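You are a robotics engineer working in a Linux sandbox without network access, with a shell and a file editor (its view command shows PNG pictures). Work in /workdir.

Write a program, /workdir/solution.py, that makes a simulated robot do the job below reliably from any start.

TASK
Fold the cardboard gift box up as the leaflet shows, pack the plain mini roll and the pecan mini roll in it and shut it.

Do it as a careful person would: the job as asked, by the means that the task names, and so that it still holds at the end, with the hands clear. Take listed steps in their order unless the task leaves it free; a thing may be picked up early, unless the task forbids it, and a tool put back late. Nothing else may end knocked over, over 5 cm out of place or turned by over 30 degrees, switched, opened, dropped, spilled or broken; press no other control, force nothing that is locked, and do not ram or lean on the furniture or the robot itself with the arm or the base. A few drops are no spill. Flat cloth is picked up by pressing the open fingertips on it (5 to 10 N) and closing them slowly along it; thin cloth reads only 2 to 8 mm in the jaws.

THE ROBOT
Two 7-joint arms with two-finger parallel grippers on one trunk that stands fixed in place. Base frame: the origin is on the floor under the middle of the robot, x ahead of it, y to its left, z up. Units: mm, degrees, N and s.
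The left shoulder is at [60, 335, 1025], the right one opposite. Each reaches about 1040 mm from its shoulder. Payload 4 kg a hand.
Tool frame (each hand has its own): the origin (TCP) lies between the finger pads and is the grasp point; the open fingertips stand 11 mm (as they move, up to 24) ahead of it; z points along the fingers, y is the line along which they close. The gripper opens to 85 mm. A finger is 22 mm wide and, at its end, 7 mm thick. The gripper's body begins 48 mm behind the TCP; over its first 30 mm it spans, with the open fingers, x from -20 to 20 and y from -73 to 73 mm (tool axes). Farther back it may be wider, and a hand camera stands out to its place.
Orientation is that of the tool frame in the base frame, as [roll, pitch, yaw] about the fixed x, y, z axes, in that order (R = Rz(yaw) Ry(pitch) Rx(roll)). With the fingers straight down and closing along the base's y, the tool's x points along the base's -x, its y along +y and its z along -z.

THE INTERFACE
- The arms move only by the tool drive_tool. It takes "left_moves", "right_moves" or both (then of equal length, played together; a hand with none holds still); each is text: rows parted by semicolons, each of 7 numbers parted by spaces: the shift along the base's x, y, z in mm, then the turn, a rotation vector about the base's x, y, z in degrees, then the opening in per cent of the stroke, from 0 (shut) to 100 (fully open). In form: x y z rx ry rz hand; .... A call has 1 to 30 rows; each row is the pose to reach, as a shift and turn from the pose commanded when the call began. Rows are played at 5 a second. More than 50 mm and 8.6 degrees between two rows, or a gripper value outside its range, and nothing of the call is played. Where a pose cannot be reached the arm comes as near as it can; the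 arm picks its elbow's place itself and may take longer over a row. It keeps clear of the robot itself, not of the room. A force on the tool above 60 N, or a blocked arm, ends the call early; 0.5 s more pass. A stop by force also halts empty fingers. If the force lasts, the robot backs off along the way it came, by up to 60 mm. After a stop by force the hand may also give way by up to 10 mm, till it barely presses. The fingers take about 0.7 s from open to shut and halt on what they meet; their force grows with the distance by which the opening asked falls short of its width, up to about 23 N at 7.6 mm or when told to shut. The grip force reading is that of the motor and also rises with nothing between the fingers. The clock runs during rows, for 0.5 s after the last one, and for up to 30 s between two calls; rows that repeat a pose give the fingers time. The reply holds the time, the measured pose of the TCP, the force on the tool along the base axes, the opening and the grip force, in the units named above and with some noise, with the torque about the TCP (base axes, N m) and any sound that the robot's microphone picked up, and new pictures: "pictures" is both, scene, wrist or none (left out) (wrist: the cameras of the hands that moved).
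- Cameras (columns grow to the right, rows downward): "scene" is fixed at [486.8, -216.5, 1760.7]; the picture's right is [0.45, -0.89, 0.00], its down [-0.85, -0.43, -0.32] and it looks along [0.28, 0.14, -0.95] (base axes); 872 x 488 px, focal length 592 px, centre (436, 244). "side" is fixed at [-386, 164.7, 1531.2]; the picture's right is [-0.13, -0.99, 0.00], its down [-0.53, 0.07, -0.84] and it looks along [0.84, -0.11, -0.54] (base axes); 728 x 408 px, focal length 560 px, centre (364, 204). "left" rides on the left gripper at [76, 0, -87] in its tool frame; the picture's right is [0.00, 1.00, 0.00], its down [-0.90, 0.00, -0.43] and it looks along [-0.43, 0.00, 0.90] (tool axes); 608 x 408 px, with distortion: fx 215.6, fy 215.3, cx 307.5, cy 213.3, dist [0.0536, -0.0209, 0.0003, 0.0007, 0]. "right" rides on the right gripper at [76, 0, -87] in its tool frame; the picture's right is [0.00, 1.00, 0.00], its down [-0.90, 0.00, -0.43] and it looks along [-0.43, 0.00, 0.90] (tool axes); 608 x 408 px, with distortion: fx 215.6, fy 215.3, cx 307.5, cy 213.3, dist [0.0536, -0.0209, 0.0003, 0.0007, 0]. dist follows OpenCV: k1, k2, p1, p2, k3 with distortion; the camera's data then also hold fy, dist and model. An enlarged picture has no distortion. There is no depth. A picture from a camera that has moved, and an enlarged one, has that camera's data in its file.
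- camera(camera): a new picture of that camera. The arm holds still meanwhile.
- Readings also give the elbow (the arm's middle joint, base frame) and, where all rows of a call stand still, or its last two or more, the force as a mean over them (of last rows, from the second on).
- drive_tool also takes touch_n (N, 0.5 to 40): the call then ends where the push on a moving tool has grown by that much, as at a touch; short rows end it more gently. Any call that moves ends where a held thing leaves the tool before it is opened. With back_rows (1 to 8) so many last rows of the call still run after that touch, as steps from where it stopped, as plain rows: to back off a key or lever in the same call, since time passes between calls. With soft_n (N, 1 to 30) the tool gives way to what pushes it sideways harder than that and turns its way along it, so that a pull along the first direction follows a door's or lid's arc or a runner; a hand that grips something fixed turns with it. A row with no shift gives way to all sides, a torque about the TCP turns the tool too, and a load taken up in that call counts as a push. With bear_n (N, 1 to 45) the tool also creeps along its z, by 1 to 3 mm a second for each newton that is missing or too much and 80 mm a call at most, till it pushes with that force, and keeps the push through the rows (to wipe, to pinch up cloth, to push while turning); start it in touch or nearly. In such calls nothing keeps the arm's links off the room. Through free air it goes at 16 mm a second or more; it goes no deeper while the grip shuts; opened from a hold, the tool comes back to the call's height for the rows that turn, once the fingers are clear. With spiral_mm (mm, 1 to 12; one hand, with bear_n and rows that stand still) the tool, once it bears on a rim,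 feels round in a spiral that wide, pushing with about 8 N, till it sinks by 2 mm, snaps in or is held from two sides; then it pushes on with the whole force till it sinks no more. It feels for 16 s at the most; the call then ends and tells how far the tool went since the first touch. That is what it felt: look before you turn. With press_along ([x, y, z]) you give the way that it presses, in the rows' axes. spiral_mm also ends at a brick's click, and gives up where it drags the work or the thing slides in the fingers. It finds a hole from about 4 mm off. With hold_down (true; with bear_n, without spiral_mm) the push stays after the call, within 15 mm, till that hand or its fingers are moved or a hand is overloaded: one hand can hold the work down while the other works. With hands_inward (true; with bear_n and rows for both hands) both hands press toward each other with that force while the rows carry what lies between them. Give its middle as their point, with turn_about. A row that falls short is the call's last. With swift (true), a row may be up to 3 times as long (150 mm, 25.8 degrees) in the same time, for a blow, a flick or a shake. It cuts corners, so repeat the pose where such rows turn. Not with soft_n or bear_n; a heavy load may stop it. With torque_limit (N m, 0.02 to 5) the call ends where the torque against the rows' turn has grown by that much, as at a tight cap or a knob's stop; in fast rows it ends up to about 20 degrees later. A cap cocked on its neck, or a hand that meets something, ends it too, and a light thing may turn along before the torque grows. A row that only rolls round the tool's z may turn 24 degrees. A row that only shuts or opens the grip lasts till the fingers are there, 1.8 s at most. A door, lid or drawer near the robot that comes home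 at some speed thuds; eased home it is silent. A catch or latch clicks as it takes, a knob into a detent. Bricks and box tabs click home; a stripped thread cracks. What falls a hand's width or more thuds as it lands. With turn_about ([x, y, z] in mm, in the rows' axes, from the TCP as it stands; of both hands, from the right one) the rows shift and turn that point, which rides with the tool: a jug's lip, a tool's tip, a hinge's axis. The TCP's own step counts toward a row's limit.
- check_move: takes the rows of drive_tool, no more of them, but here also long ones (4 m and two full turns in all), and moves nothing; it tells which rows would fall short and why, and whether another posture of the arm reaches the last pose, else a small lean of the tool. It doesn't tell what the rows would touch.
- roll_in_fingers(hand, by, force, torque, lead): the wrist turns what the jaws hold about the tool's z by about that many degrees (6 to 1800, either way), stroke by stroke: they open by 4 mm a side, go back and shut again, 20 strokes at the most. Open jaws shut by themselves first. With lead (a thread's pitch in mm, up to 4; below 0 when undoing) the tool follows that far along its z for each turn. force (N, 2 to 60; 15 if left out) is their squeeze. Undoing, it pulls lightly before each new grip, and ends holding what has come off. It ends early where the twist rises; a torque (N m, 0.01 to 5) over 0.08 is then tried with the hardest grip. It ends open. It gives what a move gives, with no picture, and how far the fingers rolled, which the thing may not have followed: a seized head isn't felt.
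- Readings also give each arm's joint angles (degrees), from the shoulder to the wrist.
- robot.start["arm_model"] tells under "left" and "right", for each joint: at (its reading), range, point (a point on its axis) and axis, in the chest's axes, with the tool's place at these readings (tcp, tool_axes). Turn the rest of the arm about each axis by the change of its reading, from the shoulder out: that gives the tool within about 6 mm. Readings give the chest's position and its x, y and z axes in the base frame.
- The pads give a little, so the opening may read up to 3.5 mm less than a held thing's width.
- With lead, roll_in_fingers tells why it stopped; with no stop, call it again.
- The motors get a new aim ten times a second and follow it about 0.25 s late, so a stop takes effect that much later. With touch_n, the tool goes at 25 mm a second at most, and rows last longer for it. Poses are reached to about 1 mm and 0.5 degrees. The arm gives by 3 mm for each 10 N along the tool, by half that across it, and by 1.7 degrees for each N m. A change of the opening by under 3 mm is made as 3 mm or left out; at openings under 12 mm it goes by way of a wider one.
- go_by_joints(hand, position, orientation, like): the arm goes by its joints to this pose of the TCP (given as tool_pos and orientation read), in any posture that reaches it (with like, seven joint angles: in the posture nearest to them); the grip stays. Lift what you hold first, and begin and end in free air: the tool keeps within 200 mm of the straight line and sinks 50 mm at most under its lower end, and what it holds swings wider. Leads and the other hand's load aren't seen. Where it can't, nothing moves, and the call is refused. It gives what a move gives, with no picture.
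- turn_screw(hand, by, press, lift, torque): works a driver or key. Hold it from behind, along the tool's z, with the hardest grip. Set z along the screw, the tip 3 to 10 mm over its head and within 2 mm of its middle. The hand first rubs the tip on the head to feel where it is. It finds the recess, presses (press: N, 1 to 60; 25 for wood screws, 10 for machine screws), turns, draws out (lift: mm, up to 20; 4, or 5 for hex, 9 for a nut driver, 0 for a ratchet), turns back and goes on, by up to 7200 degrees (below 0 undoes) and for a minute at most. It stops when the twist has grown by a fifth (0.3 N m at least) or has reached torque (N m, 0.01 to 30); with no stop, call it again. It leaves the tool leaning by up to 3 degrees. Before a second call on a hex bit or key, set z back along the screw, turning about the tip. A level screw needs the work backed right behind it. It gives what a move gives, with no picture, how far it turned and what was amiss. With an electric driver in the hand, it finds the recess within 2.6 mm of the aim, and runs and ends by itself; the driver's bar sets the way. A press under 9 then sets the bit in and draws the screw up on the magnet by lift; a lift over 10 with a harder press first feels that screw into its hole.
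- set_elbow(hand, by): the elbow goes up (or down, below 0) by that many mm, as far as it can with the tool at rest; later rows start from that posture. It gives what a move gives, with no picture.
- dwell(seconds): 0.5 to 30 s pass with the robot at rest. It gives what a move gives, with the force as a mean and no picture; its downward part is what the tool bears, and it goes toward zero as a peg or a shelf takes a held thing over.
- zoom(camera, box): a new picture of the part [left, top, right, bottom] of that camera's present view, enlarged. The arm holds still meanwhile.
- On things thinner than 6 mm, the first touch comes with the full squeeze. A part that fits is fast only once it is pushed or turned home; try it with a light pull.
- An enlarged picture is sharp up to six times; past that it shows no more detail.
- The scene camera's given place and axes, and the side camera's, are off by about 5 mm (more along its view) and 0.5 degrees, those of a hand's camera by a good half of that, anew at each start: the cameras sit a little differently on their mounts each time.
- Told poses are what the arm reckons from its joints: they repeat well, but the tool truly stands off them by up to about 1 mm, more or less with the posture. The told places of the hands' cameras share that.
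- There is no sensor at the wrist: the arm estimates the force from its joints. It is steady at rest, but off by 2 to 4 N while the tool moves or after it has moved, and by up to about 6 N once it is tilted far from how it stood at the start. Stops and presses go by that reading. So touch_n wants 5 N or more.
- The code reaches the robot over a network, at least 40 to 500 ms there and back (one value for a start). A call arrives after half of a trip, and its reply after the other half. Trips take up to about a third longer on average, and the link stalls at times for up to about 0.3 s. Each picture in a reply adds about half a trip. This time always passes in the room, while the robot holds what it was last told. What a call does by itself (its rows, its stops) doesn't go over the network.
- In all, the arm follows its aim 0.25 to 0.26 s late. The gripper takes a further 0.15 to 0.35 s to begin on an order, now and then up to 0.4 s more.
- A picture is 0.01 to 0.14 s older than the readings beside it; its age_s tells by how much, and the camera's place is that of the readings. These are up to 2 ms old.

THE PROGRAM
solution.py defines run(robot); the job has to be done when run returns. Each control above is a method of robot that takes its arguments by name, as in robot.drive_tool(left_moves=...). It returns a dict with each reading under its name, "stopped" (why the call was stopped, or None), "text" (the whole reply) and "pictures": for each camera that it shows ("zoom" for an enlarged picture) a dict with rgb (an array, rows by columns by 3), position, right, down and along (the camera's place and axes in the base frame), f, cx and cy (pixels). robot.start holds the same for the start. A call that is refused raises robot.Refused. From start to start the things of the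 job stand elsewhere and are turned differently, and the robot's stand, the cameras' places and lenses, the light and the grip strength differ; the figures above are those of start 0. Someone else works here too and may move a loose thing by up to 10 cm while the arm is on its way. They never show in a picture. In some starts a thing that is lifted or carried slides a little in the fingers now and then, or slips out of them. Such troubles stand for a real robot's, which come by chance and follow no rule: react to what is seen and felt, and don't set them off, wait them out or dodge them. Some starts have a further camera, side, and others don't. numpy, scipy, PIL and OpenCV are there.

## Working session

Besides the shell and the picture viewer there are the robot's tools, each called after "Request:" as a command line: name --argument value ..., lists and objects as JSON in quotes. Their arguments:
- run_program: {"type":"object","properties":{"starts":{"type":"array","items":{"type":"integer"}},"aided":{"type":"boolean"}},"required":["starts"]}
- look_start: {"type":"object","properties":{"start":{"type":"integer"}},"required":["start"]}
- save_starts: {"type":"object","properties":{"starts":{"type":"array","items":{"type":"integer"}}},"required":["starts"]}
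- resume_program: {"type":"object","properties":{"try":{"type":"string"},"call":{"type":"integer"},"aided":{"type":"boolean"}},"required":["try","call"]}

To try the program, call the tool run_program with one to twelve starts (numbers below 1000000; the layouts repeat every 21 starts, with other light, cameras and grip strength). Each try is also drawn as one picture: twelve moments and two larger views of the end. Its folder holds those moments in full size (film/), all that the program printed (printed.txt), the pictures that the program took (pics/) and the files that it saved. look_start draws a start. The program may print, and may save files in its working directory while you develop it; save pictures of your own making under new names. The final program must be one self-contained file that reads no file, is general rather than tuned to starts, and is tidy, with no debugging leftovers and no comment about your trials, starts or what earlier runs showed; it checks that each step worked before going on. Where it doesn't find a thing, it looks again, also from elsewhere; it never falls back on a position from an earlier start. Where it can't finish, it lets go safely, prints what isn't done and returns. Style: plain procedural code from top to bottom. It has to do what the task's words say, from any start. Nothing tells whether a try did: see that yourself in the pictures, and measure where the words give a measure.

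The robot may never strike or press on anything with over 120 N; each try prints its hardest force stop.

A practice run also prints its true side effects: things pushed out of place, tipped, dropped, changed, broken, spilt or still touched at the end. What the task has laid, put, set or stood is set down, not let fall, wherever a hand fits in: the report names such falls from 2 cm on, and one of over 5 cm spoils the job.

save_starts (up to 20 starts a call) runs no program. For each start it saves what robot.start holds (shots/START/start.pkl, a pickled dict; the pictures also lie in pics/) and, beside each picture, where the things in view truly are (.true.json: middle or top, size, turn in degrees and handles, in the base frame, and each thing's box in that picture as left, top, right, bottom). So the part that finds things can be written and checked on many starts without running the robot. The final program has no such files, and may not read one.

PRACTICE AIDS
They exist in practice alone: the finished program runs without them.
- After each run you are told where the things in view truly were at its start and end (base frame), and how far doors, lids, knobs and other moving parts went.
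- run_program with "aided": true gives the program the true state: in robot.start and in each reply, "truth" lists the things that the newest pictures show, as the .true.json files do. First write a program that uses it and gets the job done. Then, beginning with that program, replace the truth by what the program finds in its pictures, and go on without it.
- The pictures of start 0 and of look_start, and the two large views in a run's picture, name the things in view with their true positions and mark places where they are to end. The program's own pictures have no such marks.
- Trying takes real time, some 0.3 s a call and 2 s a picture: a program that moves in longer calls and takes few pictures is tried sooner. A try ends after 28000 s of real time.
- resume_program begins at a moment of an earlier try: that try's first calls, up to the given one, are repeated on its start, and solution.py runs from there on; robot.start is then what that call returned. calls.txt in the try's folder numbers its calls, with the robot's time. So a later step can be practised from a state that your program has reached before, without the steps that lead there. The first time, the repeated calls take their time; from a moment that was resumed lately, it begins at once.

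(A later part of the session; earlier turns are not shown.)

```bash
cd /workdir && cat lib/a_base.py lib/b_box.py
```

```text
import itertools
import re

import cv2
import numpy as np
from scipy.optimize import least_squares
from scipy.spatial import cKDTree
from scipy.spatial.transform import Rotation

HANDS = ("left", "right")
OTHER = {"left": "right", "right": "left"}
X, Y, Z = np.eye(3)
TABLE = 740.0

# What is known of the robot and the room while the job runs.
state = {}


class Trouble(Exception):
    """A step cannot be carried out."""


# ---------------------------------------------------------------- poses (4 x 4 matrices)

def unit(vector):
    vector = np.asarray(vector, float)
    return vector / np.linalg.norm(vector)


def shift(x=0.0, y=0.0, z=0.0):
    pose = np.eye(4)
    pose[:3, 3] = x, y, z
    return pose


def turn(axis, degrees, about=(0, 0, 0)):
    pose = np.eye(4)
    pose[:3, :3] = cv2.Rodrigues(unit(axis) * np.radians(degrees))[0]
    pose[:3, 3] = about - pose[:3, :3] @ about
    return pose


def aim(point, along, across):
    """The pose at a point whose z runs along one direction and whose y runs across."""
    along = unit(along)
    across = unit(across - along * np.dot(across, along))
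    pose = shift(*point)
    pose[:3, :3] = np.column_stack([np.cross(across, along), across, along])
    return pose


def carry(pose, points):
    """Points taken along by a pose, or by each of several."""
    origin = pose[..., :3, 3] if pose.ndim == 2 else pose[..., None, :3, 3]
    return np.asarray(points, float) @ np.swapaxes(pose[..., :3, :3], -1, -2) + origin


def flat_pose(x, y, yaw):
    """The pose, or poses, of something that lies on the table."""
    x, y, yaw = np.broadcast_arrays(x, y, np.radians(yaw))
    pose = np.tile(shift(z=TABLE), (*x.shape, 1, 1))
    pose[..., 0, 0], pose[..., 0, 1], pose[..., 0, 3] = np.cos(yaw), -np.sin(yaw), x
    pose[..., 1, 0], pose[..., 1, 1], pose[..., 1, 3] = np.sin(yaw), np.cos(yaw), y
    return pose


def yaw_of(pose):
    return np.degrees(np.arctan2(pose[..., 1, 0], pose[..., 0, 0]))


def wrapped(degrees):
    return (degrees + 180) % 360 - 180


def turn_between(first, second):
    """The rotation vector, in degrees, that takes one pose to another."""
    return np.degrees(Rotation.from_matrix(second[:3, :3] @ first[:3, :3].T).as_rotvec())


def between(first, second, step=45.0, swing=8.0):
    """Poses on the straight way from one pose to another, without the first."""
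    way, spin = second[:3, 3] - first[:3, 3], turn_between(first, second)
    count = int(max(1, np.ceil(np.linalg.norm(way) / step), np.ceil(np.linalg.norm(spin) / swing)))
    parts = np.arange(1, count + 1)[:, None] / count
    poses = np.tile(first, (count, 1, 1))
    poses[:, :3, 3] += parts * way
    poses[:, :3, :3] = Rotation.from_rotvec(parts * np.radians(spin)).as_matrix() @ first[:3, :3]
    return list(poses)


# ---------------------------------------------------------------- the arms

UPPER_ARM, FOREARM, WRIST_TO_TCP = 420.8, 314.4, 309.5
SHOULDER = {"left": np.array([60.0, 335, 1025]), "right": np.array([60.0, -335, 1025])}
REACH = 724.0
STROKE = 85.0
PAD = 22.0
HALF_TURN = turn(Z, 180)
IMPOSSIBLE = 10.0

# Balls (x, y, z, radius in the tool frame) that cover a hand; the first six ride with the fingers.
HAND_BALLS = np.array([
    [0, 4, 8, 13], [0, -4, 8, 13], [0, 9, -20, 17], [0, -9, -20, 17], [0, 40, -56, 24], [0, -40, -56, 24],
    [0, 0, -62, 28], [0, 0, -98, 44], [0, 0, -138, 46], [0, 0, -180, 48], [0, 0, -225, 48],
    [0, 0, -270, 50], [0, 0, -310, 56], [79, 0, -97, 30], [45, 0, -118, 24], [63, 24, -152, 38],
    [63, -24, -152, 38], [-50, 0, -102, 24]], float)
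BALL_TRAVEL = np.array([.5, -.5, .5, -.5, .17, -.17] + [0] * 12)
RADII = np.concatenate([HAND_BALLS[:, 3], [70] * 4, [85], [75] * 5])


def tip(opening):
    """How far the fingertips stand ahead of the TCP."""
    return float(np.interp(opening, [0, 20, 40, 60, 70, 85], [24.3, 23.9, 22.0, 18.3, 15.8, 11.0]))


def posture(hand, poses):
    """With the elbow up: wrist, elbow, the wrist's distance, and the elbow's and wrist's angles."""
    wrist = poses[..., :3, 3] - WRIST_TO_TCP * poses[..., :3, 2]
    way = wrist - SHOULDER[hand]
    distance = np.linalg.norm(way, axis=-1, keepdims=True)
    way = way / distance
    span = np.clip(distance, 150, UPPER_ARM + FOREARM - 1)
    ahead = (UPPER_ARM ** 2 - FOREARM ** 2 + span ** 2) / (2 * span)
    side = np.cross(Z, way)
    side /= np.linalg.norm(side, axis=-1, keepdims=True)
    upper = ahead * way + np.sqrt(UPPER_ARM ** 2 - ahead ** 2) * np.cross(way, side)
    lower = (span * way - upper) / FOREARM
    local = np.stack([np.cross(side, lower), side, lower], -2) @ poses[..., :3, :3]
    angles = np.degrees([np.arccos(np.clip((upper * lower).sum(-1) / UPPER_ARM, -1, 1)),
                         np.arctan2(local[..., 1, 2], local[..., 0, 2]),
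                         np.arccos(np.clip(local[..., 2, 2], -1, 1)),
                         np.arctan2(-local[..., 2, 1], local[..., 2, 0])])
    return wrist, SHOULDER[hand] + upper, distance[..., 0], angles


def balls(hand, poses, opening=0.0, elbow=None):
    """For each pose, the centres of the balls that cover the whole arm."""
    wrist, raised = posture(hand, poses)[:2]
    wrist, elbow = wrist[..., None, :], (raised if elbow is None else elbow)[..., None, :]
    parts = np.arange(1, 6)[:, None] / 5
    return np.concatenate([carry(poses, HAND_BALLS[:, :3] + np.multiply.outer(opening, np.outer(BALL_TRAVEL, Y))),
                           wrist + parts * (elbow - wrist), elbow + parts * (SHOULDER[hand] - elbow)], -2)


def arm_gap(first, second):
    """The least room between each of the first balls' runs (last axes: pose, ball) and all the second."""
    radii = np.resize(RADII[:second.shape[-2]], second.size // 3)
    second = second.reshape(-1, 3)
    squares = (first ** 2).sum(-1)[..., None] + (second ** 2).sum(1) - 2 * first @ second.T
    return ((np.sqrt(np.maximum(squares, 0)) - radii).min(-1) - RADII[:first.shape[-2]]).min((-1, -2))


def block_gap(centres, block, radii=RADII):
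    """The least room between each run of balls and a block, given as its pose and its two corners."""
    pose, low, high = block
    local = (centres - pose[:3, 3]) @ pose[:3, :3]
    outside = np.maximum(np.maximum(low - local, local - high), 0)
    return (np.linalg.norm(outside, axis=-1) - radii).min((-1, -2))


def shortfall(spare):
    """The cost of a margin: nothing from 1 up, 10 and more once it is used up."""
    return np.where(spare >= 0, 3 * np.maximum(1 - spare, 0) ** 2, IMPOSSIBLE - spare)


def joint_strain(hand, runs, reach=REACH):
    """How near to its limits an arm comes in each run of poses."""
    distance, (elbow, twist, bend, roll) = posture(hand, runs)[2:]
    twist, roll = (abs(np.unwrap(angle, period=360)).max(-1) for angle in (twist, roll))
    return sum(map(shortfall, [(reach - distance.max(-1)) / 25, (140 - elbow.max(-1)) / 15, (150 - twist) / 30,
                               (116 - bend.max(-1)) / 12, (bend.min(-1) - 12) / 15, (174 - roll) / 20]))


def strain(hand, runs, opening=0.0, blocks=None, reach=REACH):
    """How badly an arm manages each run of poses in the room: below 1 with ease, from 10 on not at all."""
    runs = np.asarray(runs)
    centres = balls(hand, runs, opening)
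    gap = np.min([block_gap(centres, block) for block in blocks or state["blocks"].values()], 0)
    height = (centres[..., 4:, 2] - RADII[4:]).min((-1, -2)) - TABLE
    return joint_strain(hand, runs, reach) + shortfall((gap - 10) / 30) + shortfall(height / 8)


# ---------------------------------------------------------------- driving

def call(control, **arguments):
    reply = getattr(state["robot"], control)(**arguments)
    state["reply"].update(reply)
    state["clicks"] += sum(line.count("click") for line in reply["text"].splitlines() if line.startswith("heard"))
    return reply


def measured(hand):
    pose = shift(*state["reply"][hand + "_tool_pos"])
    pose[:3, :3] = Rotation.from_euler("xyz", state["reply"][hand + "_orientation"], degrees=True).as_matrix()
    return pose


def force(hand):
    return np.array(state["reply"][hand + "_contact_force"])


def width(hand):
    return state["reply"][hand + "_grip_width"]


def drive(paths, openings=None, step=45.0, swing=8.0, may_stop=False, **options):
    """Take one hand or both through poses, with one opening (mm) a hand or one for each pose."""
    rows = {}
    for hand, poses in paths.items():
        wanted = np.broadcast_to((openings or {}).get(hand, state["opening"][hand]), len(poses))
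        last, rows[hand] = state["aim"][hand], []
        for pose, opening in zip(poses, wanted):
            rows[hand] += [(part, opening) for part in between(last, pose, step, swing)]
            last = pose
    count, first = max(map(len, rows.values())), 0
    while first < count:
        moves = {}
        for hand in rows:
            start = state["aim"][hand]
            part = [rows[hand][min(i, len(rows[hand]) - 1)] for i in range(first, min(count, first + 30))]
            moves[hand + "_moves"] = ";".join(
                " ".join("%.2f" % n for n in (*(pose - start)[:3, 3], *turn_between(start, pose), opening / STROKE * 100))
                for pose, opening in part)
            state["aim"][hand], state["opening"][hand] = part[-1]
        reply = call("drive_tool", pictures="none", **moves, **options)
        short = "out of reach" in reply["text"]
        if reply["stopped"] or short or "bear_n" in options:
            for hand in rows:
                state["aim"][hand] = measured(hand)
        if reply["stopped"]:
            press_again(rows)
        brushed = re.match(r"stopped in row (\d+).*left the tool", reply["stopped"] or "")
        first += int(brushed[1]) if brushed else 30
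        if brushed and not may_stop:
            continue
        if short or reply["stopped"] and not may_stop:
            raise Trouble("a move ended early: %s" % (reply["stopped"] or "out of reach"))
        if reply["stopped"]:
            break
    return reply


def press_again(moved):
    """A stop takes the load off both hands: put it back on one that was standing still."""
    for hand in set(HANDS) - set(moved):
        wanted, state["aim"][hand] = state["aim"][hand], measured(hand)
        if np.linalg.norm((wanted - state["aim"][hand])[:3, 3]) > 3 and hand == state.get("holder"):
            move(hand, wanted, step=5)


def move(hand, *poses, opening=None, **options):
    return drive({hand: poses}, None if opening is None else {hand: opening}, **options)


def grip(hand, opening):
    """Open or shut the fingers where the hand stands."""
    return move(hand, *[state["aim"][hand]] * 3, opening=opening)


def nudge(hand, way, **options):
    return move(hand, shift(*way) @ state["aim"][hand], **options)


def swing_over(hand, first, second):
    """Poses from one to another, rolled the way round that the wrist allows."""
    axis = np.cross(first[:3, 2], second[:3, 2]) + 1e-9 * X
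    tilt = np.degrees(np.arccos(np.clip(first[:3, 2] @ second[:3, 2], -1, 1)))
    roll = yaw_of(np.linalg.inv(turn(axis, tilt) @ first) @ second)
    _, twist, bend, spin = posture(hand, np.array([first, second]))[3]
    change = spin[1] - spin[0] + (twist[1] - twist[0]) * np.cos(np.radians(bend.mean()))
    roll += 360 * np.round((change - roll) / 360)
    way = second[:3, 3] - first[:3, 3]
    count = int(max(1, np.ceil(np.linalg.norm(way) / 42), np.ceil(np.hypot(tilt, roll) / 7.8)))
    poses = [turn(axis, tilt * k / count) @ first @ turn(Z, roll * k / count) for k in range(1, count + 1)]
    for k, pose in enumerate(poses, 1):
        pose[:3, 3] = first[:3, 3] + way * k / count
    return poses


def route(hand, goal, opening):
    """The best way through free air to a pose, and its cost."""
    start = state["aim"][hand]
    other = balls(OTHER[hand], state["aim"][OTHER[hand]], state["opening"][OTHER[hand]])
    blocks = obstacles()
    ends = balls(hand, np.array([start, goal]), opening)
    room = min(40.0, arm_gap(ends, other) - 5)
    floor = strain(hand, [[start], [goal]], opening, blocks).max()
    toward_shoulder = unit((SHOULDER[hand] - (start + goal)[:3, 3] / 2) * [1, 1, 0])
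    sideways = np.cross(Z, toward_shoulder)
    best = (np.inf, None)
    for rise, back, aside in itertools.product((0, 70, 160, 260), (0, 100, 200), (0, 120, -120)):
        detour = rise * Z + back * toward_shoulder + aside * sideways
        if np.linalg.norm(detour) / 200 > best[0]:
            continue
        stops = [start, shift(*detour) @ start, shift(*detour) @ goal, goal] if detour.any() else [start, goal]
        poses = [pose for leg in zip(stops, stops[1:]) for pose in swing_over(hand, *leg)]
        cost = np.linalg.norm(detour) / 200 + max(0, strain(hand, poses, opening, blocks) - floor)
        cost += shortfall((arm_gap(balls(hand, np.array(poses), opening), other) - room) / 40)
        if hand in state["loads"]:
            load = carry(np.array(poses), state["loads"][hand])
            cost += shortfall((min(block_gap(load, block, 21) for block in blocks) - 4) / 12)
        best = min(best, (cost, poses), key=lambda entry: entry[0])
    return best


def travel(hand, goal, opening=None):
    """Go through free air to a pose, and keep the elbow up."""
    opening = state["opening"][hand] if opening is None else opening
    for _ in range(3):
        raise_elbow(hand)
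        state["aim"][hand] = measured(hand)
        if abs(state["aim"][hand] - goal).max() < 1 and np.linalg.norm(turn_between(state["aim"][hand], goal)) < 1:
            return grip(hand, opening)
        cost, poses = route(hand, goal, max(opening, state["opening"][hand]))
        if cost >= 3 and OTHER[hand] not in state["busy"]:
            state["busy"].add(hand)
            park(OTHER[hand])
            state["busy"].discard(hand)
            cost, poses = route(hand, goal, max(opening, state["opening"][hand]))
        if cost >= IMPOSSIBLE:
            break
        try:
            for first in range(0, len(poses), 10):
                move(hand, *poses[first:first + 10], opening=opening)
                raise_elbow(hand)
        except Trouble:
            continue
        state["aim"][hand] = measured(hand)
        return
    raise Trouble("no free way for the %s hand" % hand)


def raise_elbow(hand):
    lack = posture(hand, measured(hand))[1][2] - state["reply"][hand + "_elbow"][2]
    if lack > 8:
        call("set_elbow", hand=hand, by=float(lack))


def park(hand):
    """Take a hand out of the way, in front of its shoulder."""
    rest = aim(SHOULDER[hand] * [1, 1.17, 1] + (270, 0, 35), -Z, -Y)
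    if np.linalg.norm((state["aim"][hand] - rest)[:3, 3]) > 5:
        travel(hand, rest)


# ---------------------------------------------------------------- the carton
# The box frame lies on the table under the middle of the base: x runs along the back wall, y towards the lid.

CARD = 3.0


def mirrored(half):
    return half + [(-x, y) for x, y in reversed(half)]


# Each panel: the panel it hangs on, a point of its crease, the way it extends, and its outline in the flat blank.
PANELS = {
    "base": (None, None, None, mirrored([(84, -61.6), (84, 61.7)])),
    "front wall": ("base", (0, -61.6), -Y, mirrored([(85.5, -61.6), (85.5, -110.6)])),
    "wall top": ("front wall", (0, -110.6), -Y, mirrored([(82, -110.6), (82, -117.2)])),
    "inner wall": ("wall top", (0, -117.2), -Y, mirrored([(82, -117.2), (78.5, -163.5)])),
    "back wall": ("base", (0, 61.7), Y, mirrored([(84.5, 61.7), (84.5, 110.6)])),
    "lid": ("back wall", (0, 110.6), Y, mirrored([(80, 110.6), (80, 223.8)])),
    "flap": ("lid", (0, 223.8), Y, mirrored([(75, 223.8), (63.5, 266)])),
}
SIDES = {"left": -1, "right": 1}
for _name, _s in SIDES.items():
    PANELS[_name + " side"] = ("base", (84 * _s, 0), X * _s, [
        (x * _s, y) for x, y in [(84, -58.2), (133.3, -58.2), (133.3, 58.2), (84, 58.2)]])
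    PANELS[_name + " front ear"] = (_name + " side", (109 * _s, -58.2), -Y, [
        (x * _s, y) for x, y in [(87, -58.2), (87, -117.3), (121, -117.3), (131.5, -97), (131.5, -58.2)]])
    PANELS[_name + " back ear"] = (_name + " side", (109 * _s, 58.2), Y, [
        (x * _s, y) for x, y in [(87, 58.2), (87, 116), (121, 116), (131.5, 96), (131.5, 58.2)]])
    PANELS[_name + " wing"] = ("lid", (79.5 * _s, 170), X * _s, [
        (x * _s, y) for x, y in [(80, 119), (87, 120), (95, 126), (103, 137), (112, 150), (120.5, 163),
                                 (120.5, 202.5), (80, 218.5)]])


def panel_pose(name, folds):
    """What takes a panel's points from the flat blank to their place in the box frame."""
    parent, crease, way, _ = PANELS[name]
    if parent is None:
        return np.eye(4)
    return panel_pose(parent, folds) @ turn(np.cross(way, Z), folds.get(name, 0), np.array([*crease, CARD / 2]))


def outline(name, folds, height=CARD / 2):
    return carry(panel_pose(name, folds), [(x, y, height) for x, y in PANELS[name][3]])


def carton_blocks():
    """Two blocks that hold the carton as it is folded now: one round the tray and one round the lid."""
    lid = ["back wall", "lid", "flap", "left wing", "right wing"]
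    parts = [np.concatenate([outline(name, state["folds"]) for name in PANELS if (name in lid) == half])
             for half in (False, True)]
    return [(state["box"], corners.min(0) - [0, 0, 50], corners.max(0)) for corners in parts]


def carton_top():
    return max(high[2] for _, _, high in carton_blocks())


def obstacles():
    return [*state["blocks"].values(), *carton_blocks()]
```

```bash
cd /workdir && cat lib/c_room.py lib/d_sight.py
```

```text
# ---------------------------------------------------------------- pictures

def project(view, points):
    """Pixels and depths of points in a view."""
    local = (points - view["position"]) @ view["axes"].T
    depth = np.maximum(local[..., 2:], 1)
    return view["f"] * local[..., :2] / depth + view["centre"], depth[..., 0]


def sample(image, pixels):
    """An image's values at pixels given in rows and columns; 0 outside it."""
    return cv2.remap(image, np.clip(pixels, -9, 9999).astype(np.float32), None, cv2.INTER_LINEAR)


def as_view(picture, camera):
    """A picture without distortion, with how blue each pixel is and which ones the robot does not hide."""
    rgb, f, centre = picture["rgb"], picture["f"], np.array([picture["cx"], picture["cy"]])
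    clear = np.ones(rgb.shape[:2], np.float32)
    if "dist" in picture:
        lens = np.array([[f, 0, centre[0]], [0, picture["fy"], centre[1]], [0, 0, 1]])
        plain = np.array([[f, 0, centre[0]], [0, f, centre[1]], [0, 0, 1]])
        rgb, clear = (cv2.undistort(image, lens, np.array(picture["dist"]), None, plain) for image in (rgb, clear))
    view = {"camera": camera, "f": f, "centre": centre, "position": np.array(picture["position"]), "clear": clear,
            "axes": np.array([picture["right"], picture["down"], picture["along"]]),
            "rgb": cv2.GaussianBlur(rgb.astype(np.float32), (0, 0), 0.8)}
    view = corrected(view, state["lenses"].get(camera, np.zeros(6)))
    red, _, blue = view["rgb"].transpose(2, 0, 1)
    view["blue"] = (blue - red) / (blue + red + 10)
    table = view["blue"][(view["blue"] > 0.02) & (blue > 40)]
    view["blue"] -= np.median(table) if table.size > 500 else 0.1
    for hand in HANDS:
        centres = balls(hand, measured(hand), width(hand), np.array(state["reply"][hand + "_elbow"]))
        count = 7 if hand == camera else len(RADII)
        for pixel, depth, radius in zip(*project(view, centres[:count]), RADII * 1.25 + 2):
            if depth > radius:
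                stretch = np.hypot(1, np.linalg.norm(pixel - centre) / f)
                if stretch < 3:
                    cv2.circle(clear, tuple(pixel.astype(int).tolist()), int(f * radius / depth * stretch), 0, -1)
    return view


# ---------------------------------------------------------------- the room
# Maps of the table's plane have a row for each x and a column for each y.

CELL = 5.0
MAP_CORNER = np.array([0.0, -1200.0])
MAP = np.dstack([*np.mgrid[0:1600:CELL, -1200:1000:CELL], np.full((320, 440), TABLE)])
LEAFLET = np.array([(x, y, z) for y in (-210, 210) for x, z in ((-97, 0), (0, 265), (97, 0))], float)
ROLL = np.array([125.0, 42.0, 38.0])


def cells(points):
    """Columns and rows of points on a map."""
    return ((points[..., :2] - MAP_CORNER) / CELL)[..., ::-1]


def look_up(name, points):
    """The values of one of the room's maps under points."""
    columns, rows = np.moveaxis(np.rint(cells(points)).astype(int), -1, 0)
    return state[name][np.clip(rows, 0, MAP.shape[0] - 1), np.clip(columns, 0, MAP.shape[1] - 1)]


def painted(*polygons, shape=MAP.shape[:2]):
    mask = np.zeros(shape, np.uint8)
    for polygon in polygons:
        cv2.fillPoly(mask, [np.rint(np.asarray(polygon) * 16).astype(np.int32)], 1, shift=4)
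    return mask


def distance_to(mask):
    return CELL * cv2.distanceTransform((mask == 0).astype(np.uint8), cv2.DIST_L2, 5)


def opened(mask, size):
    return cv2.morphologyEx(mask.astype(np.uint8), cv2.MORPH_OPEN, np.ones((size, size), np.uint8)) > 0


def from_above(view):
    """Where a view shows the table's plane, and how blue it is there."""
    pixels = project(view, MAP)[0]
    steep = view["position"][2] - TABLE > 0.42 * np.linalg.norm(MAP - view["position"], axis=2)
    return (sample(view["clear"], pixels) > 0.99) & steep, sample(view["blue"], pixels)


def refine(score, start, steps, rounds=4):
    """Climb to the best score by ever finer steps."""
    best, moves = (score(start), np.array(start, float)), np.array(list(itertools.product((0, -1, 1), repeat=len(start))))
    for scale in 0.5 ** np.arange(rounds):
        for _ in range(20):
            step = max(((score(place), place) for place in best[1] + moves[1:] * steps * scale), key=lambda s: s[0])
            if step[0] <= best[0]:
                break
            best = step
    return best


def find_blank(bare, card):
    """The flat blank's pose, and how well its shape fits there (1 at best)."""
    best, size = (-np.inf, None), 121
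    for yaw in range(0, 360, 4):
        shape = painted(*[carry(turn(Z, yaw), outline(name, {}))[:, 1::-1] / CELL + size // 2 for name in PANELS],
                        shape=(size, size)).astype(np.float32)
        rim = cv2.dilate(shape, np.ones((7, 7))) - shape
        score = (cv2.filter2D(card - 3 * bare, -1, shape, borderType=cv2.BORDER_CONSTANT)
                 + cv2.filter2D(bare - card, -1, 2 * rim, borderType=cv2.BORDER_CONSTANT)) / (shape + 2 * rim).sum()
        cell = np.unravel_index(score.argmax(), score.shape)
        best = max(best, (score[cell], flat_pose(*MAP[cell][:2], yaw)), key=lambda fit: fit[0])
    return best


def find_leaflet(views, bares, pales):
    """The pose of the standing leaflet whose outline best covers the pale part of the table in each view."""
    weights = [pale - 2.0 * bare for bare, pale in zip(bares, pales)]

    def score(place):
        corners, total = carry(flat_pose(*place), LEAFLET), 0
        for view, weight in zip(views, weights):
            rays = corners - view["position"]
            stretch = np.minimum((view["position"][2] - TABLE) / np.maximum(-rays[:, 2:], 1), 6)
            shadow = cv2.convexHull(cells(view["position"] + rays * stretch).astype(np.float32))[:, 0]
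            total += cv2.mean(weight, mask := painted(shadow))[0] * cv2.countNonZero(mask)
        return total

    covered = opened(sum(pales) * (sum(bares) == 0), 9)
    if not covered.any():
        return None
    middle = MAP[np.unravel_index(distance_to(~covered).argmax(), covered.shape)][:2]
    starts = [(*(middle + (x, y)), yaw) for x in (-100, 0, 100) for y in (-100, 0, 100) for yaw in range(0, 180, 15)]
    fits = [refine(score, start, (32, 32, 8)) for start in sorted(starts, key=score)[-3:]]
    return flat_pose(*max(fits, key=lambda fit: fit[0])[1])


def map_room(views):
    """Find the table, the blank and the leaflet, and note what the arms and the carton must keep off."""
    seens, blues = zip(*map(from_above, views))
    bares = [opened(seen & (blue > -0.06), 3) for seen, blue in zip(seens, blues)]
    bare = np.any(bares, 0)
    _, labels, stats, _ = cv2.connectedComponentsWithStats(cv2.dilate(bare.astype(np.uint8), np.ones((5, 5))))
    bare &= stats[labels, cv2.CC_STAT_AREA] > 800
    if not bare.any():
        return False
    rim = cv2.convexHull(MAP[bare][:, :2].astype(np.float32))[:, 0]
    table = painted(cells(rim)) > 0
    card = np.any([seen & (abs(blue + 0.28) < 0.075) for seen, blue in zip(seens, blues)], 0) & ~bare
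    fit, state["box"] = find_blank(bare.astype(np.float32), card.astype(np.float32))
    blank = distance_to(painted(*[cells(carry(state["box"], outline(name, {}))) for name in PANELS])) < 18
    state["inside"] = distance_to(~table) - distance_to(table)
    things = (state["inside"] > 15) & ~bare & ~blank
    leaflet = find_leaflet(views, [part & bare for part in bares],
                           [1.0 * (things & seen & (abs(blue + 0.22) < 0.12)) for seen, blue in zip(seens, blues)])
    if fit < 0.5 or leaflet is None:
        return False
    state["free"] = distance_to(opened(things, 4) | painted(cells(carry(leaflet, LEAFLET[[0, 2, 5, 3]])))
                                | (MAP[..., 0] < 120))
    state["blocks"] = {("leaflet", top): (leaflet, np.array([-half, -210, 0]), np.array([half, 210, top]))
                       for half, top in ((97, 66), (73, 132), (49, 198), (25, 265))}
    state["blocks"]["mast", 0] = (np.eye(4), np.array([-100, -110, 0]), np.array([110, 110, 2000]))
    corners = np.c_[cv2.boxPoints(cv2.minAreaRect(rim)), [TABLE] * 4]
    for k, (first, second) in enumerate(zip(corners, np.roll(corners, 1, 0))):
        outward = unit(first + second - 2 * corners.mean(0))
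        if all(outward @ (first - shoulder) > 120 for shoulder in SHOULDER.values()):
            state["blocks"]["wall", k] = (aim(first, outward, Z), np.array([-3000, -3000, 0]), np.full(3, 3000))
    return True


# ---------------------------------------------------------------- looking closely

# The line of sight, in the tool frame, about which a hand's camera sees most past the fingers.
SIGHT = aim((76, 0, -87), (-0.16, 0, 1), Y)


def look(camera):
    return as_view(call("camera", camera=camera)["pictures"][camera], camera)


def look_at(point, distance, hands=HANDS, unlike=(), wide=None):
    """View a point with a hand's camera, held otherwise than for some earlier views and with its width one way."""
    options = []
    for hand, lean, spin in itertools.product(hands, (0, 15, 30, 45), range(0, 360, 30)):
        pose = (shift(*point) @ turn(np.cross(Z, SHOULDER[hand] - point), lean) @ turn(Z, spin)
                @ aim((0, 0, distance), -Z, Y) @ np.linalg.inv(SIGHT))
        cost = strain(hand, [pose], STROKE, obstacles()) + lean / 25
        cost += np.linalg.norm((pose - state["aim"][hand])[:3, 3]) / 600
        cost += 0 if wide is None else 1.5 * (1 - abs(pose[:3, 1] @ wide))
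        cost += sum(4 * max(0, 0.3 + view["axes"][0] @ pose[:3, 1]) for view in unlike)
        options.append((cost, hand, pose))
    for _, hand, pose in sorted(options, key=lambda option: option[0])[:3]:
        try:
            travel(hand, pose, STROKE)
            return look(hand)
        except Trouble:
            continue
    raise Trouble("no camera gets a view of the work")


def corrected(view, error):
    """A view with its camera shifted (mm) and turned (degrees) along its own axes."""
    return {**view, "position": view["position"] + error[:3] @ view["axes"],
            "axes": cv2.Rodrigues(np.radians(error[3:]))[0] @ view["axes"]}


def hulls(view, box, folds):
    """The outline of each panel in a view."""
    corners = [carry(box @ panel_pose(name, folds), [(x, y, z) for x, y in PANELS[name][3] for z in (0, CARD)])
               for name in PANELS]
    return [cv2.convexHull(np.clip(project(view, points)[0], -4000, 4000).astype(np.float32))[:, 0] for points in corners]


def beyond(hull, pixels):
    """How far pixels lie outside a convex outline."""
    sides = np.roll(hull, -1, 0) - hull
    normals = sides[:, ::-1] * (1, -1) / (np.linalg.norm(sides, axis=1, keepdims=True) + 1e-9)
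    return (pixels @ normals.T - (hull * normals).sum(1)).max(1)


def edge_points(name):
    """Points along a panel's edges on both its faces, and the way each edge runs."""
    corners, points, runs = np.array(PANELS[name][3], float), [], []
    for first, second in zip(corners, np.roll(corners, 1, 0)):
        count = max(1, int(np.linalg.norm(second - first) / 5))
        for part, z in itertools.product((np.arange(count) + 0.5) / count, (0, CARD)):
            points.append((*(first + part * (second - first)), z))
            runs.append((*unit(second - first), 0))
    return np.array(points), np.array(runs)


EDGES = {name: edge_points(name) for name in PANELS}
EDGE_OWNERS = np.concatenate([[k] * len(EDGES[name][0]) for k, name in enumerate(PANELS)])


def edges_at(box, folds, onward=0):
    return np.concatenate([carry(box @ panel_pose(name, folds), points + onward * runs)
                           for name, (points, runs) in EDGES.items()])


def match_edges(view, box, folds, reach):
    """For the edge points on the carton's silhouette: their numbers and normals, and where card meets table."""
    (pixels, depths), ahead = project(view, edges_at(box, folds)), project(view, edges_at(box, folds, 1))[0]
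    outlines = hulls(view, box, folds)
    normals = (ahead - pixels)[:, ::-1] * (1, -1) / (np.linalg.norm(ahead - pixels, axis=1, keepdims=True) + 1e-9)
    middles = np.array([hull.mean(0) for hull in outlines])[EDGE_OWNERS]
    normals *= np.sign(((pixels - middles) * normals).sum(1, keepdims=True))
    clearance = np.min([beyond(hull, pixels + gap * normals) - gap for hull in outlines for gap in (1, 4)], 0)
    chosen = np.flatnonzero((clearance > -0.4) & (depths > 40) & (sample(view["clear"], pixels[None])[0] > 0.99))
    if not chosen.size:
        return chosen, normals[chosen], pixels[chosen], np.zeros(0, bool)
    offsets = np.arange(-reach - 3, reach + 3.1, 0.5)
    lines = pixels[chosen, None] + offsets[:, None] * normals[chosen, None]
    blue, clear = sample(view["blue"], lines), sample(view["clear"], lines) > 0.99
    level = np.clip(np.percentile(blue, 20), -0.45, -0.2) / 2
    table, card = (np.cumsum(clear & side, 1) for side in (blue > level, blue <= level))
    steps = (table[:, 12:] - table[:, 6:-6] == 6) & (card[:, 6:-6] - card[:, :-12] == 6)
    nearest = np.where(steps, abs(offsets[6:-6]), np.inf).argmin(1)
    found = pixels[chosen] + (offsets[6:-6][nearest, None] + 0.25) * normals[chosen]
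    return chosen, normals[chosen], found, steps.any(1)


def fit_carton(views, box, folds, doubts, reaches=(14, 8, 4, 3), calibrate=False):
    """Fit the carton's silhouette to views: its pose, the folds that are in doubt by so many degrees and, if asked,
    the errors of the cameras. Gives the pose, the folds and how many edge points agree."""
    cameras = sorted({view["camera"] for view in views}) if calibrate else []
    start = np.r_[box[:2, 3], yaw_of(box), 0, [folds.get(name, 0) for name in doubts], [0] * 6 * len(cameras)]
    spread = np.r_[30, 30, 10, 0.3, list(doubts.values()), [1.5, 1.5, 1.5, 0.15, 0.15, 0.15] * len(cameras)]

    def unpack(values):
        errors = dict(zip(cameras, values[4 + len(doubts):].reshape(-1, 6)))
        return (flat_pose(*values[:3]), {**folds, **dict(zip(doubts, values[4:]))},
                [corrected(view, errors[view["camera"]]) for view in views] if calibrate else views, errors)

    def misses(values, matches):
        box, folds, views, _ = unpack(values)
        points = edges_at(box, folds)
        return np.concatenate([((project(view, points[chosen[good]])[0] - found[good]) * normals[good]).sum(1) + values[3]
                               for view, (chosen, normals, found, good) in zip(views, matches)])

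    values = start
    for reach in reaches:
        now = unpack(values)
        matches = [match_edges(view, *now[:2], reach) for view in now[2]]
        for _ in range(2):
            errors = misses(values, matches)
            slopes = np.column_stack([(misses(values + step, matches) - errors) * 100 for step in np.eye(len(start)) / 100])
            weighted = slopes.T / (1 + (4 * errors / reach) ** 2) / 9
            values = values - np.linalg.solve(weighted @ slopes + np.diag(spread ** -2.0),
                                              weighted @ errors + (values - start) / spread ** 2)
    box, folds, _, errors = unpack(values)
    state["lenses"].update(errors)
    return box, folds, int((abs(misses(values, matches)) < 1.5).sum()), sum(len(match[0]) for match in matches), values[3]
```

```bash
cd /workdir && cat lib/e_plan.py
```

```text
# ---------------------------------------------------------------- who does what, and where
# A stroke is a list of (pose in the box frame, opening); a way of doing a step is a list of strokes.

def rim_points(folds, spacing):
    """Points along the edges of all the panels."""
    points = []
    for name in PANELS:
        corners = outline(name, folds)
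        points += [np.linspace(a, b, 1 + int(np.linalg.norm(b - a) / spacing), endpoint=False)
                   for a, b in zip(corners, np.roll(corners, 1, 0))]
    return np.concatenate(points)


def above(pose, height):
    """The same pose with its fingertips at least at a height over the table."""
    return shift(z=max(0, height - carry(pose, (0, 0, tip(0)))[2])) @ pose


def hover(pose):
    return above(pose, carton_top() + 35)


def holds(points, folds=None, leans=(30, 45)):
    """Poses (box frame) in which a shut fingertip presses on one of the points and clears the card."""
    card = cKDTree(rim_points({**state["folds"], **(folds or {})}, 6))
    found = []
    for point, azimuth, lean, roll in itertools.product(points, range(0, 360, 30), leans, (0, 180)):
        pose = (shift(*point) @ turn(Z, azimuth) @ turn(Y, lean) @ aim((-PAD / 2, 0, tip(0)), -Z, Y)
                @ turn(Z, roll))
        if (card.query(carry(pose, HAND_BALLS[2:, :3]))[0] - HAND_BALLS[2:, 3]).min() > 2:
            found.append([pose])
    return found


def both_rolls(ways):
    """Each way as it is, and with the hand rolled half round."""
    return [[[(pose @ roll, opening) for pose, opening in stroke] for stroke in way]
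            for way in ways for roll in (np.eye(4), HALF_TURN)]


def sketch(way):
    """A few poses, with their openings, that stand for a whole way."""
    steps = [(hover(way[0][0][0]), way[0][0][1])]
    for stroke in way:
        steps += [stroke[k] for k in np.unique(np.linspace(0, len(stroke) - 1, 2 + len(stroke) // 6).astype(int))]
    return [np.array(part) for part in zip(*steps)]


def footing(boxes, ground, folds):
    """What it costs for the carton to stand at each pose: off other things, with the ground points on the table."""
    free = look_up("free", carry(boxes, rim_points(folds, 30))).min(-1)
    inside = look_up("inside", carry(boxes, [(x, y, 0) for x, y in ground + PANELS["base"][3]])).min(-1)
    return shortfall((free - 2) / 25) + shortfall((inside + 5) / 20)


def placings():
    """The carton's pose and others that it could be given, with a first guess of what getting there costs."""
    (x, y), yaw = state["box"][:2, 3], yaw_of(state["box"])
    if handles():
        grid = np.mgrid[250:875:25, -550:575:25, 0:360:15]
    else:
        grid = np.mgrid[x - 210:x + 211:15, y - 210:y + 211:15, yaw:yaw + 0.5]
    places = np.vstack([(x, y, yaw), grid.reshape(3, -1).T])
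    costs = (2 if handles() else 4) + np.hypot(places[:, 0] - x, places[:, 1] - y) / 300 + abs(wrapped(places[:, 2] - yaw)) / 150
    costs[0] = 0
    return flat_pose(*places.T), costs


def crowding(hand, runs, poses, openings, count=None):
    """What it costs for the other arm to be at each of its runs of poses while a hand is at its own."""
    gaps = arm_gap(balls(OTHER[hand], runs)[..., :count, :], balls(hand, poses, openings)[..., :count, :])
    return shortfall((gaps - 8) / 50)


def best_help(hand, box, runs, beside, first):
    """The cost and the run of poses with which the other hand best helps a hand that is at some poses."""
    costs = strain(OTHER[hand], box @ runs)
    good = costs < IMPOSSIBLE
    if good.any():
        costs[good] += crowding(hand, box @ runs[good, first:], box @ beside[0], beside[1])
    return costs.min(), runs[costs.argmin(), 1:]


def choose(ways, presses, then, ground, hands):
    """The cheapest plan: where the carton stands and how it gets there, who works, which way, and who helps how."""
    boxes, costs = placings()
    costs += footing(boxes, ground, state["folds"])
    boxes, costs = boxes[costs < IMPOSSIBLE], costs[costs < IMPOSSIBLE]
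    sketches, helps, options = [sketch(way) for way in ways], [[] for _ in ways], []
    for k, way in enumerate(ways):
        floor = 0
        for runs, beside, first in [(presses, sketches[k], 1)] * bool(presses) + [
                (runs, way[stroke][-1], 0) for runs, stroke in then]:
            runs = np.array([[hover(run[0]), *run] for run in runs])
            tight = crowding("left", runs[:, first:], *beside, len(HAND_BALLS))
            helps[k].append((runs[tight < IMPOSSIBLE], beside, first))
            floor += tight.min()
        for hand in hands:
            bounds = costs + floor + joint_strain(hand, boxes[:, None] @ sketches[k][0])
            options += [(bounds[n], n, hand, k) for n in np.flatnonzero(bounds < IMPOSSIBLE)]
    best, slides = {"cost": IMPOSSIBLE + 4}, {}
    for bound, n, hand, k in sorted(options)[:8000]:
        if bound >= best["cost"] - 0.5:
            break
        parts, chosen = [costs[n], strain(hand, boxes[n] @ sketches[k][0], sketches[k][1])], []
        for task in helps[k]:
            if max(parts) < IMPOSSIBLE and sum(parts) < best["cost"]:
                cost, run = best_help(hand, boxes[n], *task)
                parts.append(cost)
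                chosen.append(run)
        if max(parts) < IMPOSSIBLE and sum(parts) < best["cost"]:
            if n not in slides:
                slides[n] = (0, None) if np.allclose(boxes[n], state["box"]) else best_slide(boxes[n])
            if slides[n][0] < IMPOSSIBLE and sum(parts) + slides[n][0] < best["cost"]:
                best = {"cost": sum(parts) + slides[n][0], "slide": slides[n][1], "hand": hand, "way": ways[k],
                        "runs": chosen, "box": boxes[n], "parts": parts}
    if "hand" not in best:
        raise Trouble("there is no place where the hands can do this")
    return best


# ---------------------------------------------------------------- moving the carton

def pinch_at(point, across):
    """Fingers down, with their tips at a point and closing along a direction."""
    return aim(point, -Z, across) @ shift(z=-tip(0))


def handles():
    """Poses (box frame) in which a hand can hold a side wall."""
    return [turn(X, lean, np.array([0, 0, 26.0])) @ pinch_at((84 * s, 0, 26), X) @ turn(Z, roll)
            for side, s in SIDES.items() if state["folds"].get(side + " side", 0) > 75
            for lean in (0, 25, -25) for roll in (0, 180)]


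def best_slide(goal):
    """The cost and the (hand, grasp, poses of the carton) of the best way to slide the carton to a pose."""
    start = np.array([*state["box"][:2, 3], yaw_of(state["box"])])
    spin = wrapped(yaw_of(goal) - start[2])
    grasps = np.array(handles() or [turn(Z, roll) @ aim((0, 20, CARD + tip(STROKE)), -Z, Y) for roll in range(0, 360, 60)])
    rim = rim_points(state["folds"], 20)
    least = min(10, look_up("free", carry(state["box"], rim)).min() - 1)
    spots = sorted(start[:2] + np.mgrid[-240:241:60, -240:241:60].reshape(2, -1).T,
                   key=lambda spot: np.linalg.norm(spot - start[:2]) + np.linalg.norm(spot - goal[:2, 3]))
    best = (IMPOSSIBLE, None)
    for spot, angle in itertools.product([None, *spots], (spin, spin - 360 * np.sign(spin))):
        end = np.array([*goal[:2, 3], start[2] + angle])
        stops = [start, end] if spot is None else [start, np.r_[spot, start[2]], np.r_[spot, end[2]], end]
        places = np.concatenate([np.linspace(a, b, 2 + int(np.linalg.norm((b - a) / (25, 25, 6))))[1:]
                                 for a, b in zip(stops, stops[1:])])
        boxes = flat_pose(*np.vstack([start, places]).T)
        cost = len(places) / 100
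        if cost > best[0] - 0.5 or look_up("inside", carry(boxes, [(0, 30, 0)])).min() < 25 \
                or look_up("free", carry(boxes, rim)).min() < least:
            continue
        for hand in HANDS:
            costs = cost + strain(hand, boxes[np.linspace(0, len(places), 8).astype(int)] @ grasps[:, None], 30)
            if costs.min() < best[0]:
                best = (costs.min(), (hand, grasps[costs.argmin()], boxes))
    return best


def slide(hand, grasp, boxes):
    """Slide the carton over the table, by a wall or, while it has none, under two fingertips."""
    walled = bool(handles())
    park(OTHER[hand])
    arrive(hand, grasp, 40 if walled else STROKE)
    work(hand, shift(z=6) @ grasp, grasp)
    if walled:
        pinch(hand, "the wall")
    move(hand, *boxes @ shift(z=1.5 if walled else -5) @ grasp, step=30 if walled else 12)
    state["box"] = boxes[-1]
    if walled:
        work(hand, grasp)
        grip(hand, 36)
    let_go()
    inspect()


# ---------------------------------------------------------------- working on the carton

def work(hand, *poses, **options):
    """Move a hand through poses given in the box frame."""
    return move(hand, *[state["box"] @ pose for pose in poses], **options)


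def play(hand, *strokes):
    for stroke in strokes:
        work(hand, *[pose for pose, _ in stroke], opening=[opening for _, opening in stroke])
        say('stroke', hand)


def pinch(hand, what):
    """Shut the fingers, and make sure that there is card between them."""
    grip(hand, 0)
    if width(hand) < 1.2:
        raise Trouble("the fingers missed " + what)


def arrive(hand, pose, opening):
    """Bring a hand over a pose in the box frame, and look again at where the carton is."""
    travel(hand, state["box"] @ hover(pose), opening)
    state["busy"].add(hand)
    if not glance(hand):
        raise Trouble("the carton is not where it was")
    work(hand, hover(pose))


def press_on(hand, pose, newtons):
    """Hold the carton down with a fingertip."""
    arrive(hand, pose, 0)
    work(hand, shift(z=6) @ pose)
    unloaded = force(hand)[2]
    work(hand, shift(z=-newtons / 2) @ pose, step=5)
    lack = newtons - (force(hand)[2] - unloaded)
    if lack > 5:
        nudge(hand, -min(lack / 2.3, 7) * Z, step=3)
    state["holder"] = hand


def arrange(ways, presses=(), then=(), ground=(), hands=HANDS):
    """Plan a step, and put the carton where it can be done."""
    for _ in range(5):
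        plan = choose(ways, presses, then, list(ground), hands)
        print('PLAN %.1f' % plan['cost'], np.array(plan['parts']), plan['hand'], plan['box'][:2, 3].round(), round(float(yaw_of(plan['box']))), 'slide' * (plan['slide'] is not None))
        if plan["slide"] is None:
            return plan
        slide(*plan["slide"])
    raise Trouble("the carton does not go where it is needed")


def prepare(ways, presses=(), newtons=0, ground=(), then=()):
    """Arrange a step, set the holding hand down and bring the working one up.

    Each of then is a choice of runs for the other hand, and the stroke after which it makes one of them.
    """
    plan = arrange(both_rolls(ways), presses, then, ground)
    hand, way = plan["hand"], plan["way"]
    park(hand if presses else OTHER[hand])
    if presses:
        press_on(OTHER[hand], plan["runs"][0][0], newtons)
    arrive(hand, *way[0][0])
    return hand, way, *plan["runs"][1:]


def withdraw(hand):
    """Raise a hand until its fingertips are over the carton's top, and park it."""
    lack = TABLE + carton_top() + 25 - carry(state["aim"][hand], (0, 0, tip(0)))[2]
    if lack > 0 and hand in state["busy"]:
        nudge(hand, lack * Z)
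    state["busy"].discard(hand)
    park(hand)


def let_go():
    """Take both hands off the carton, the holding one last."""
    for hand in sorted(HANDS, key=lambda hand: (hand not in state["busy"], hand == state.get("holder"))):
        withdraw(hand)
```

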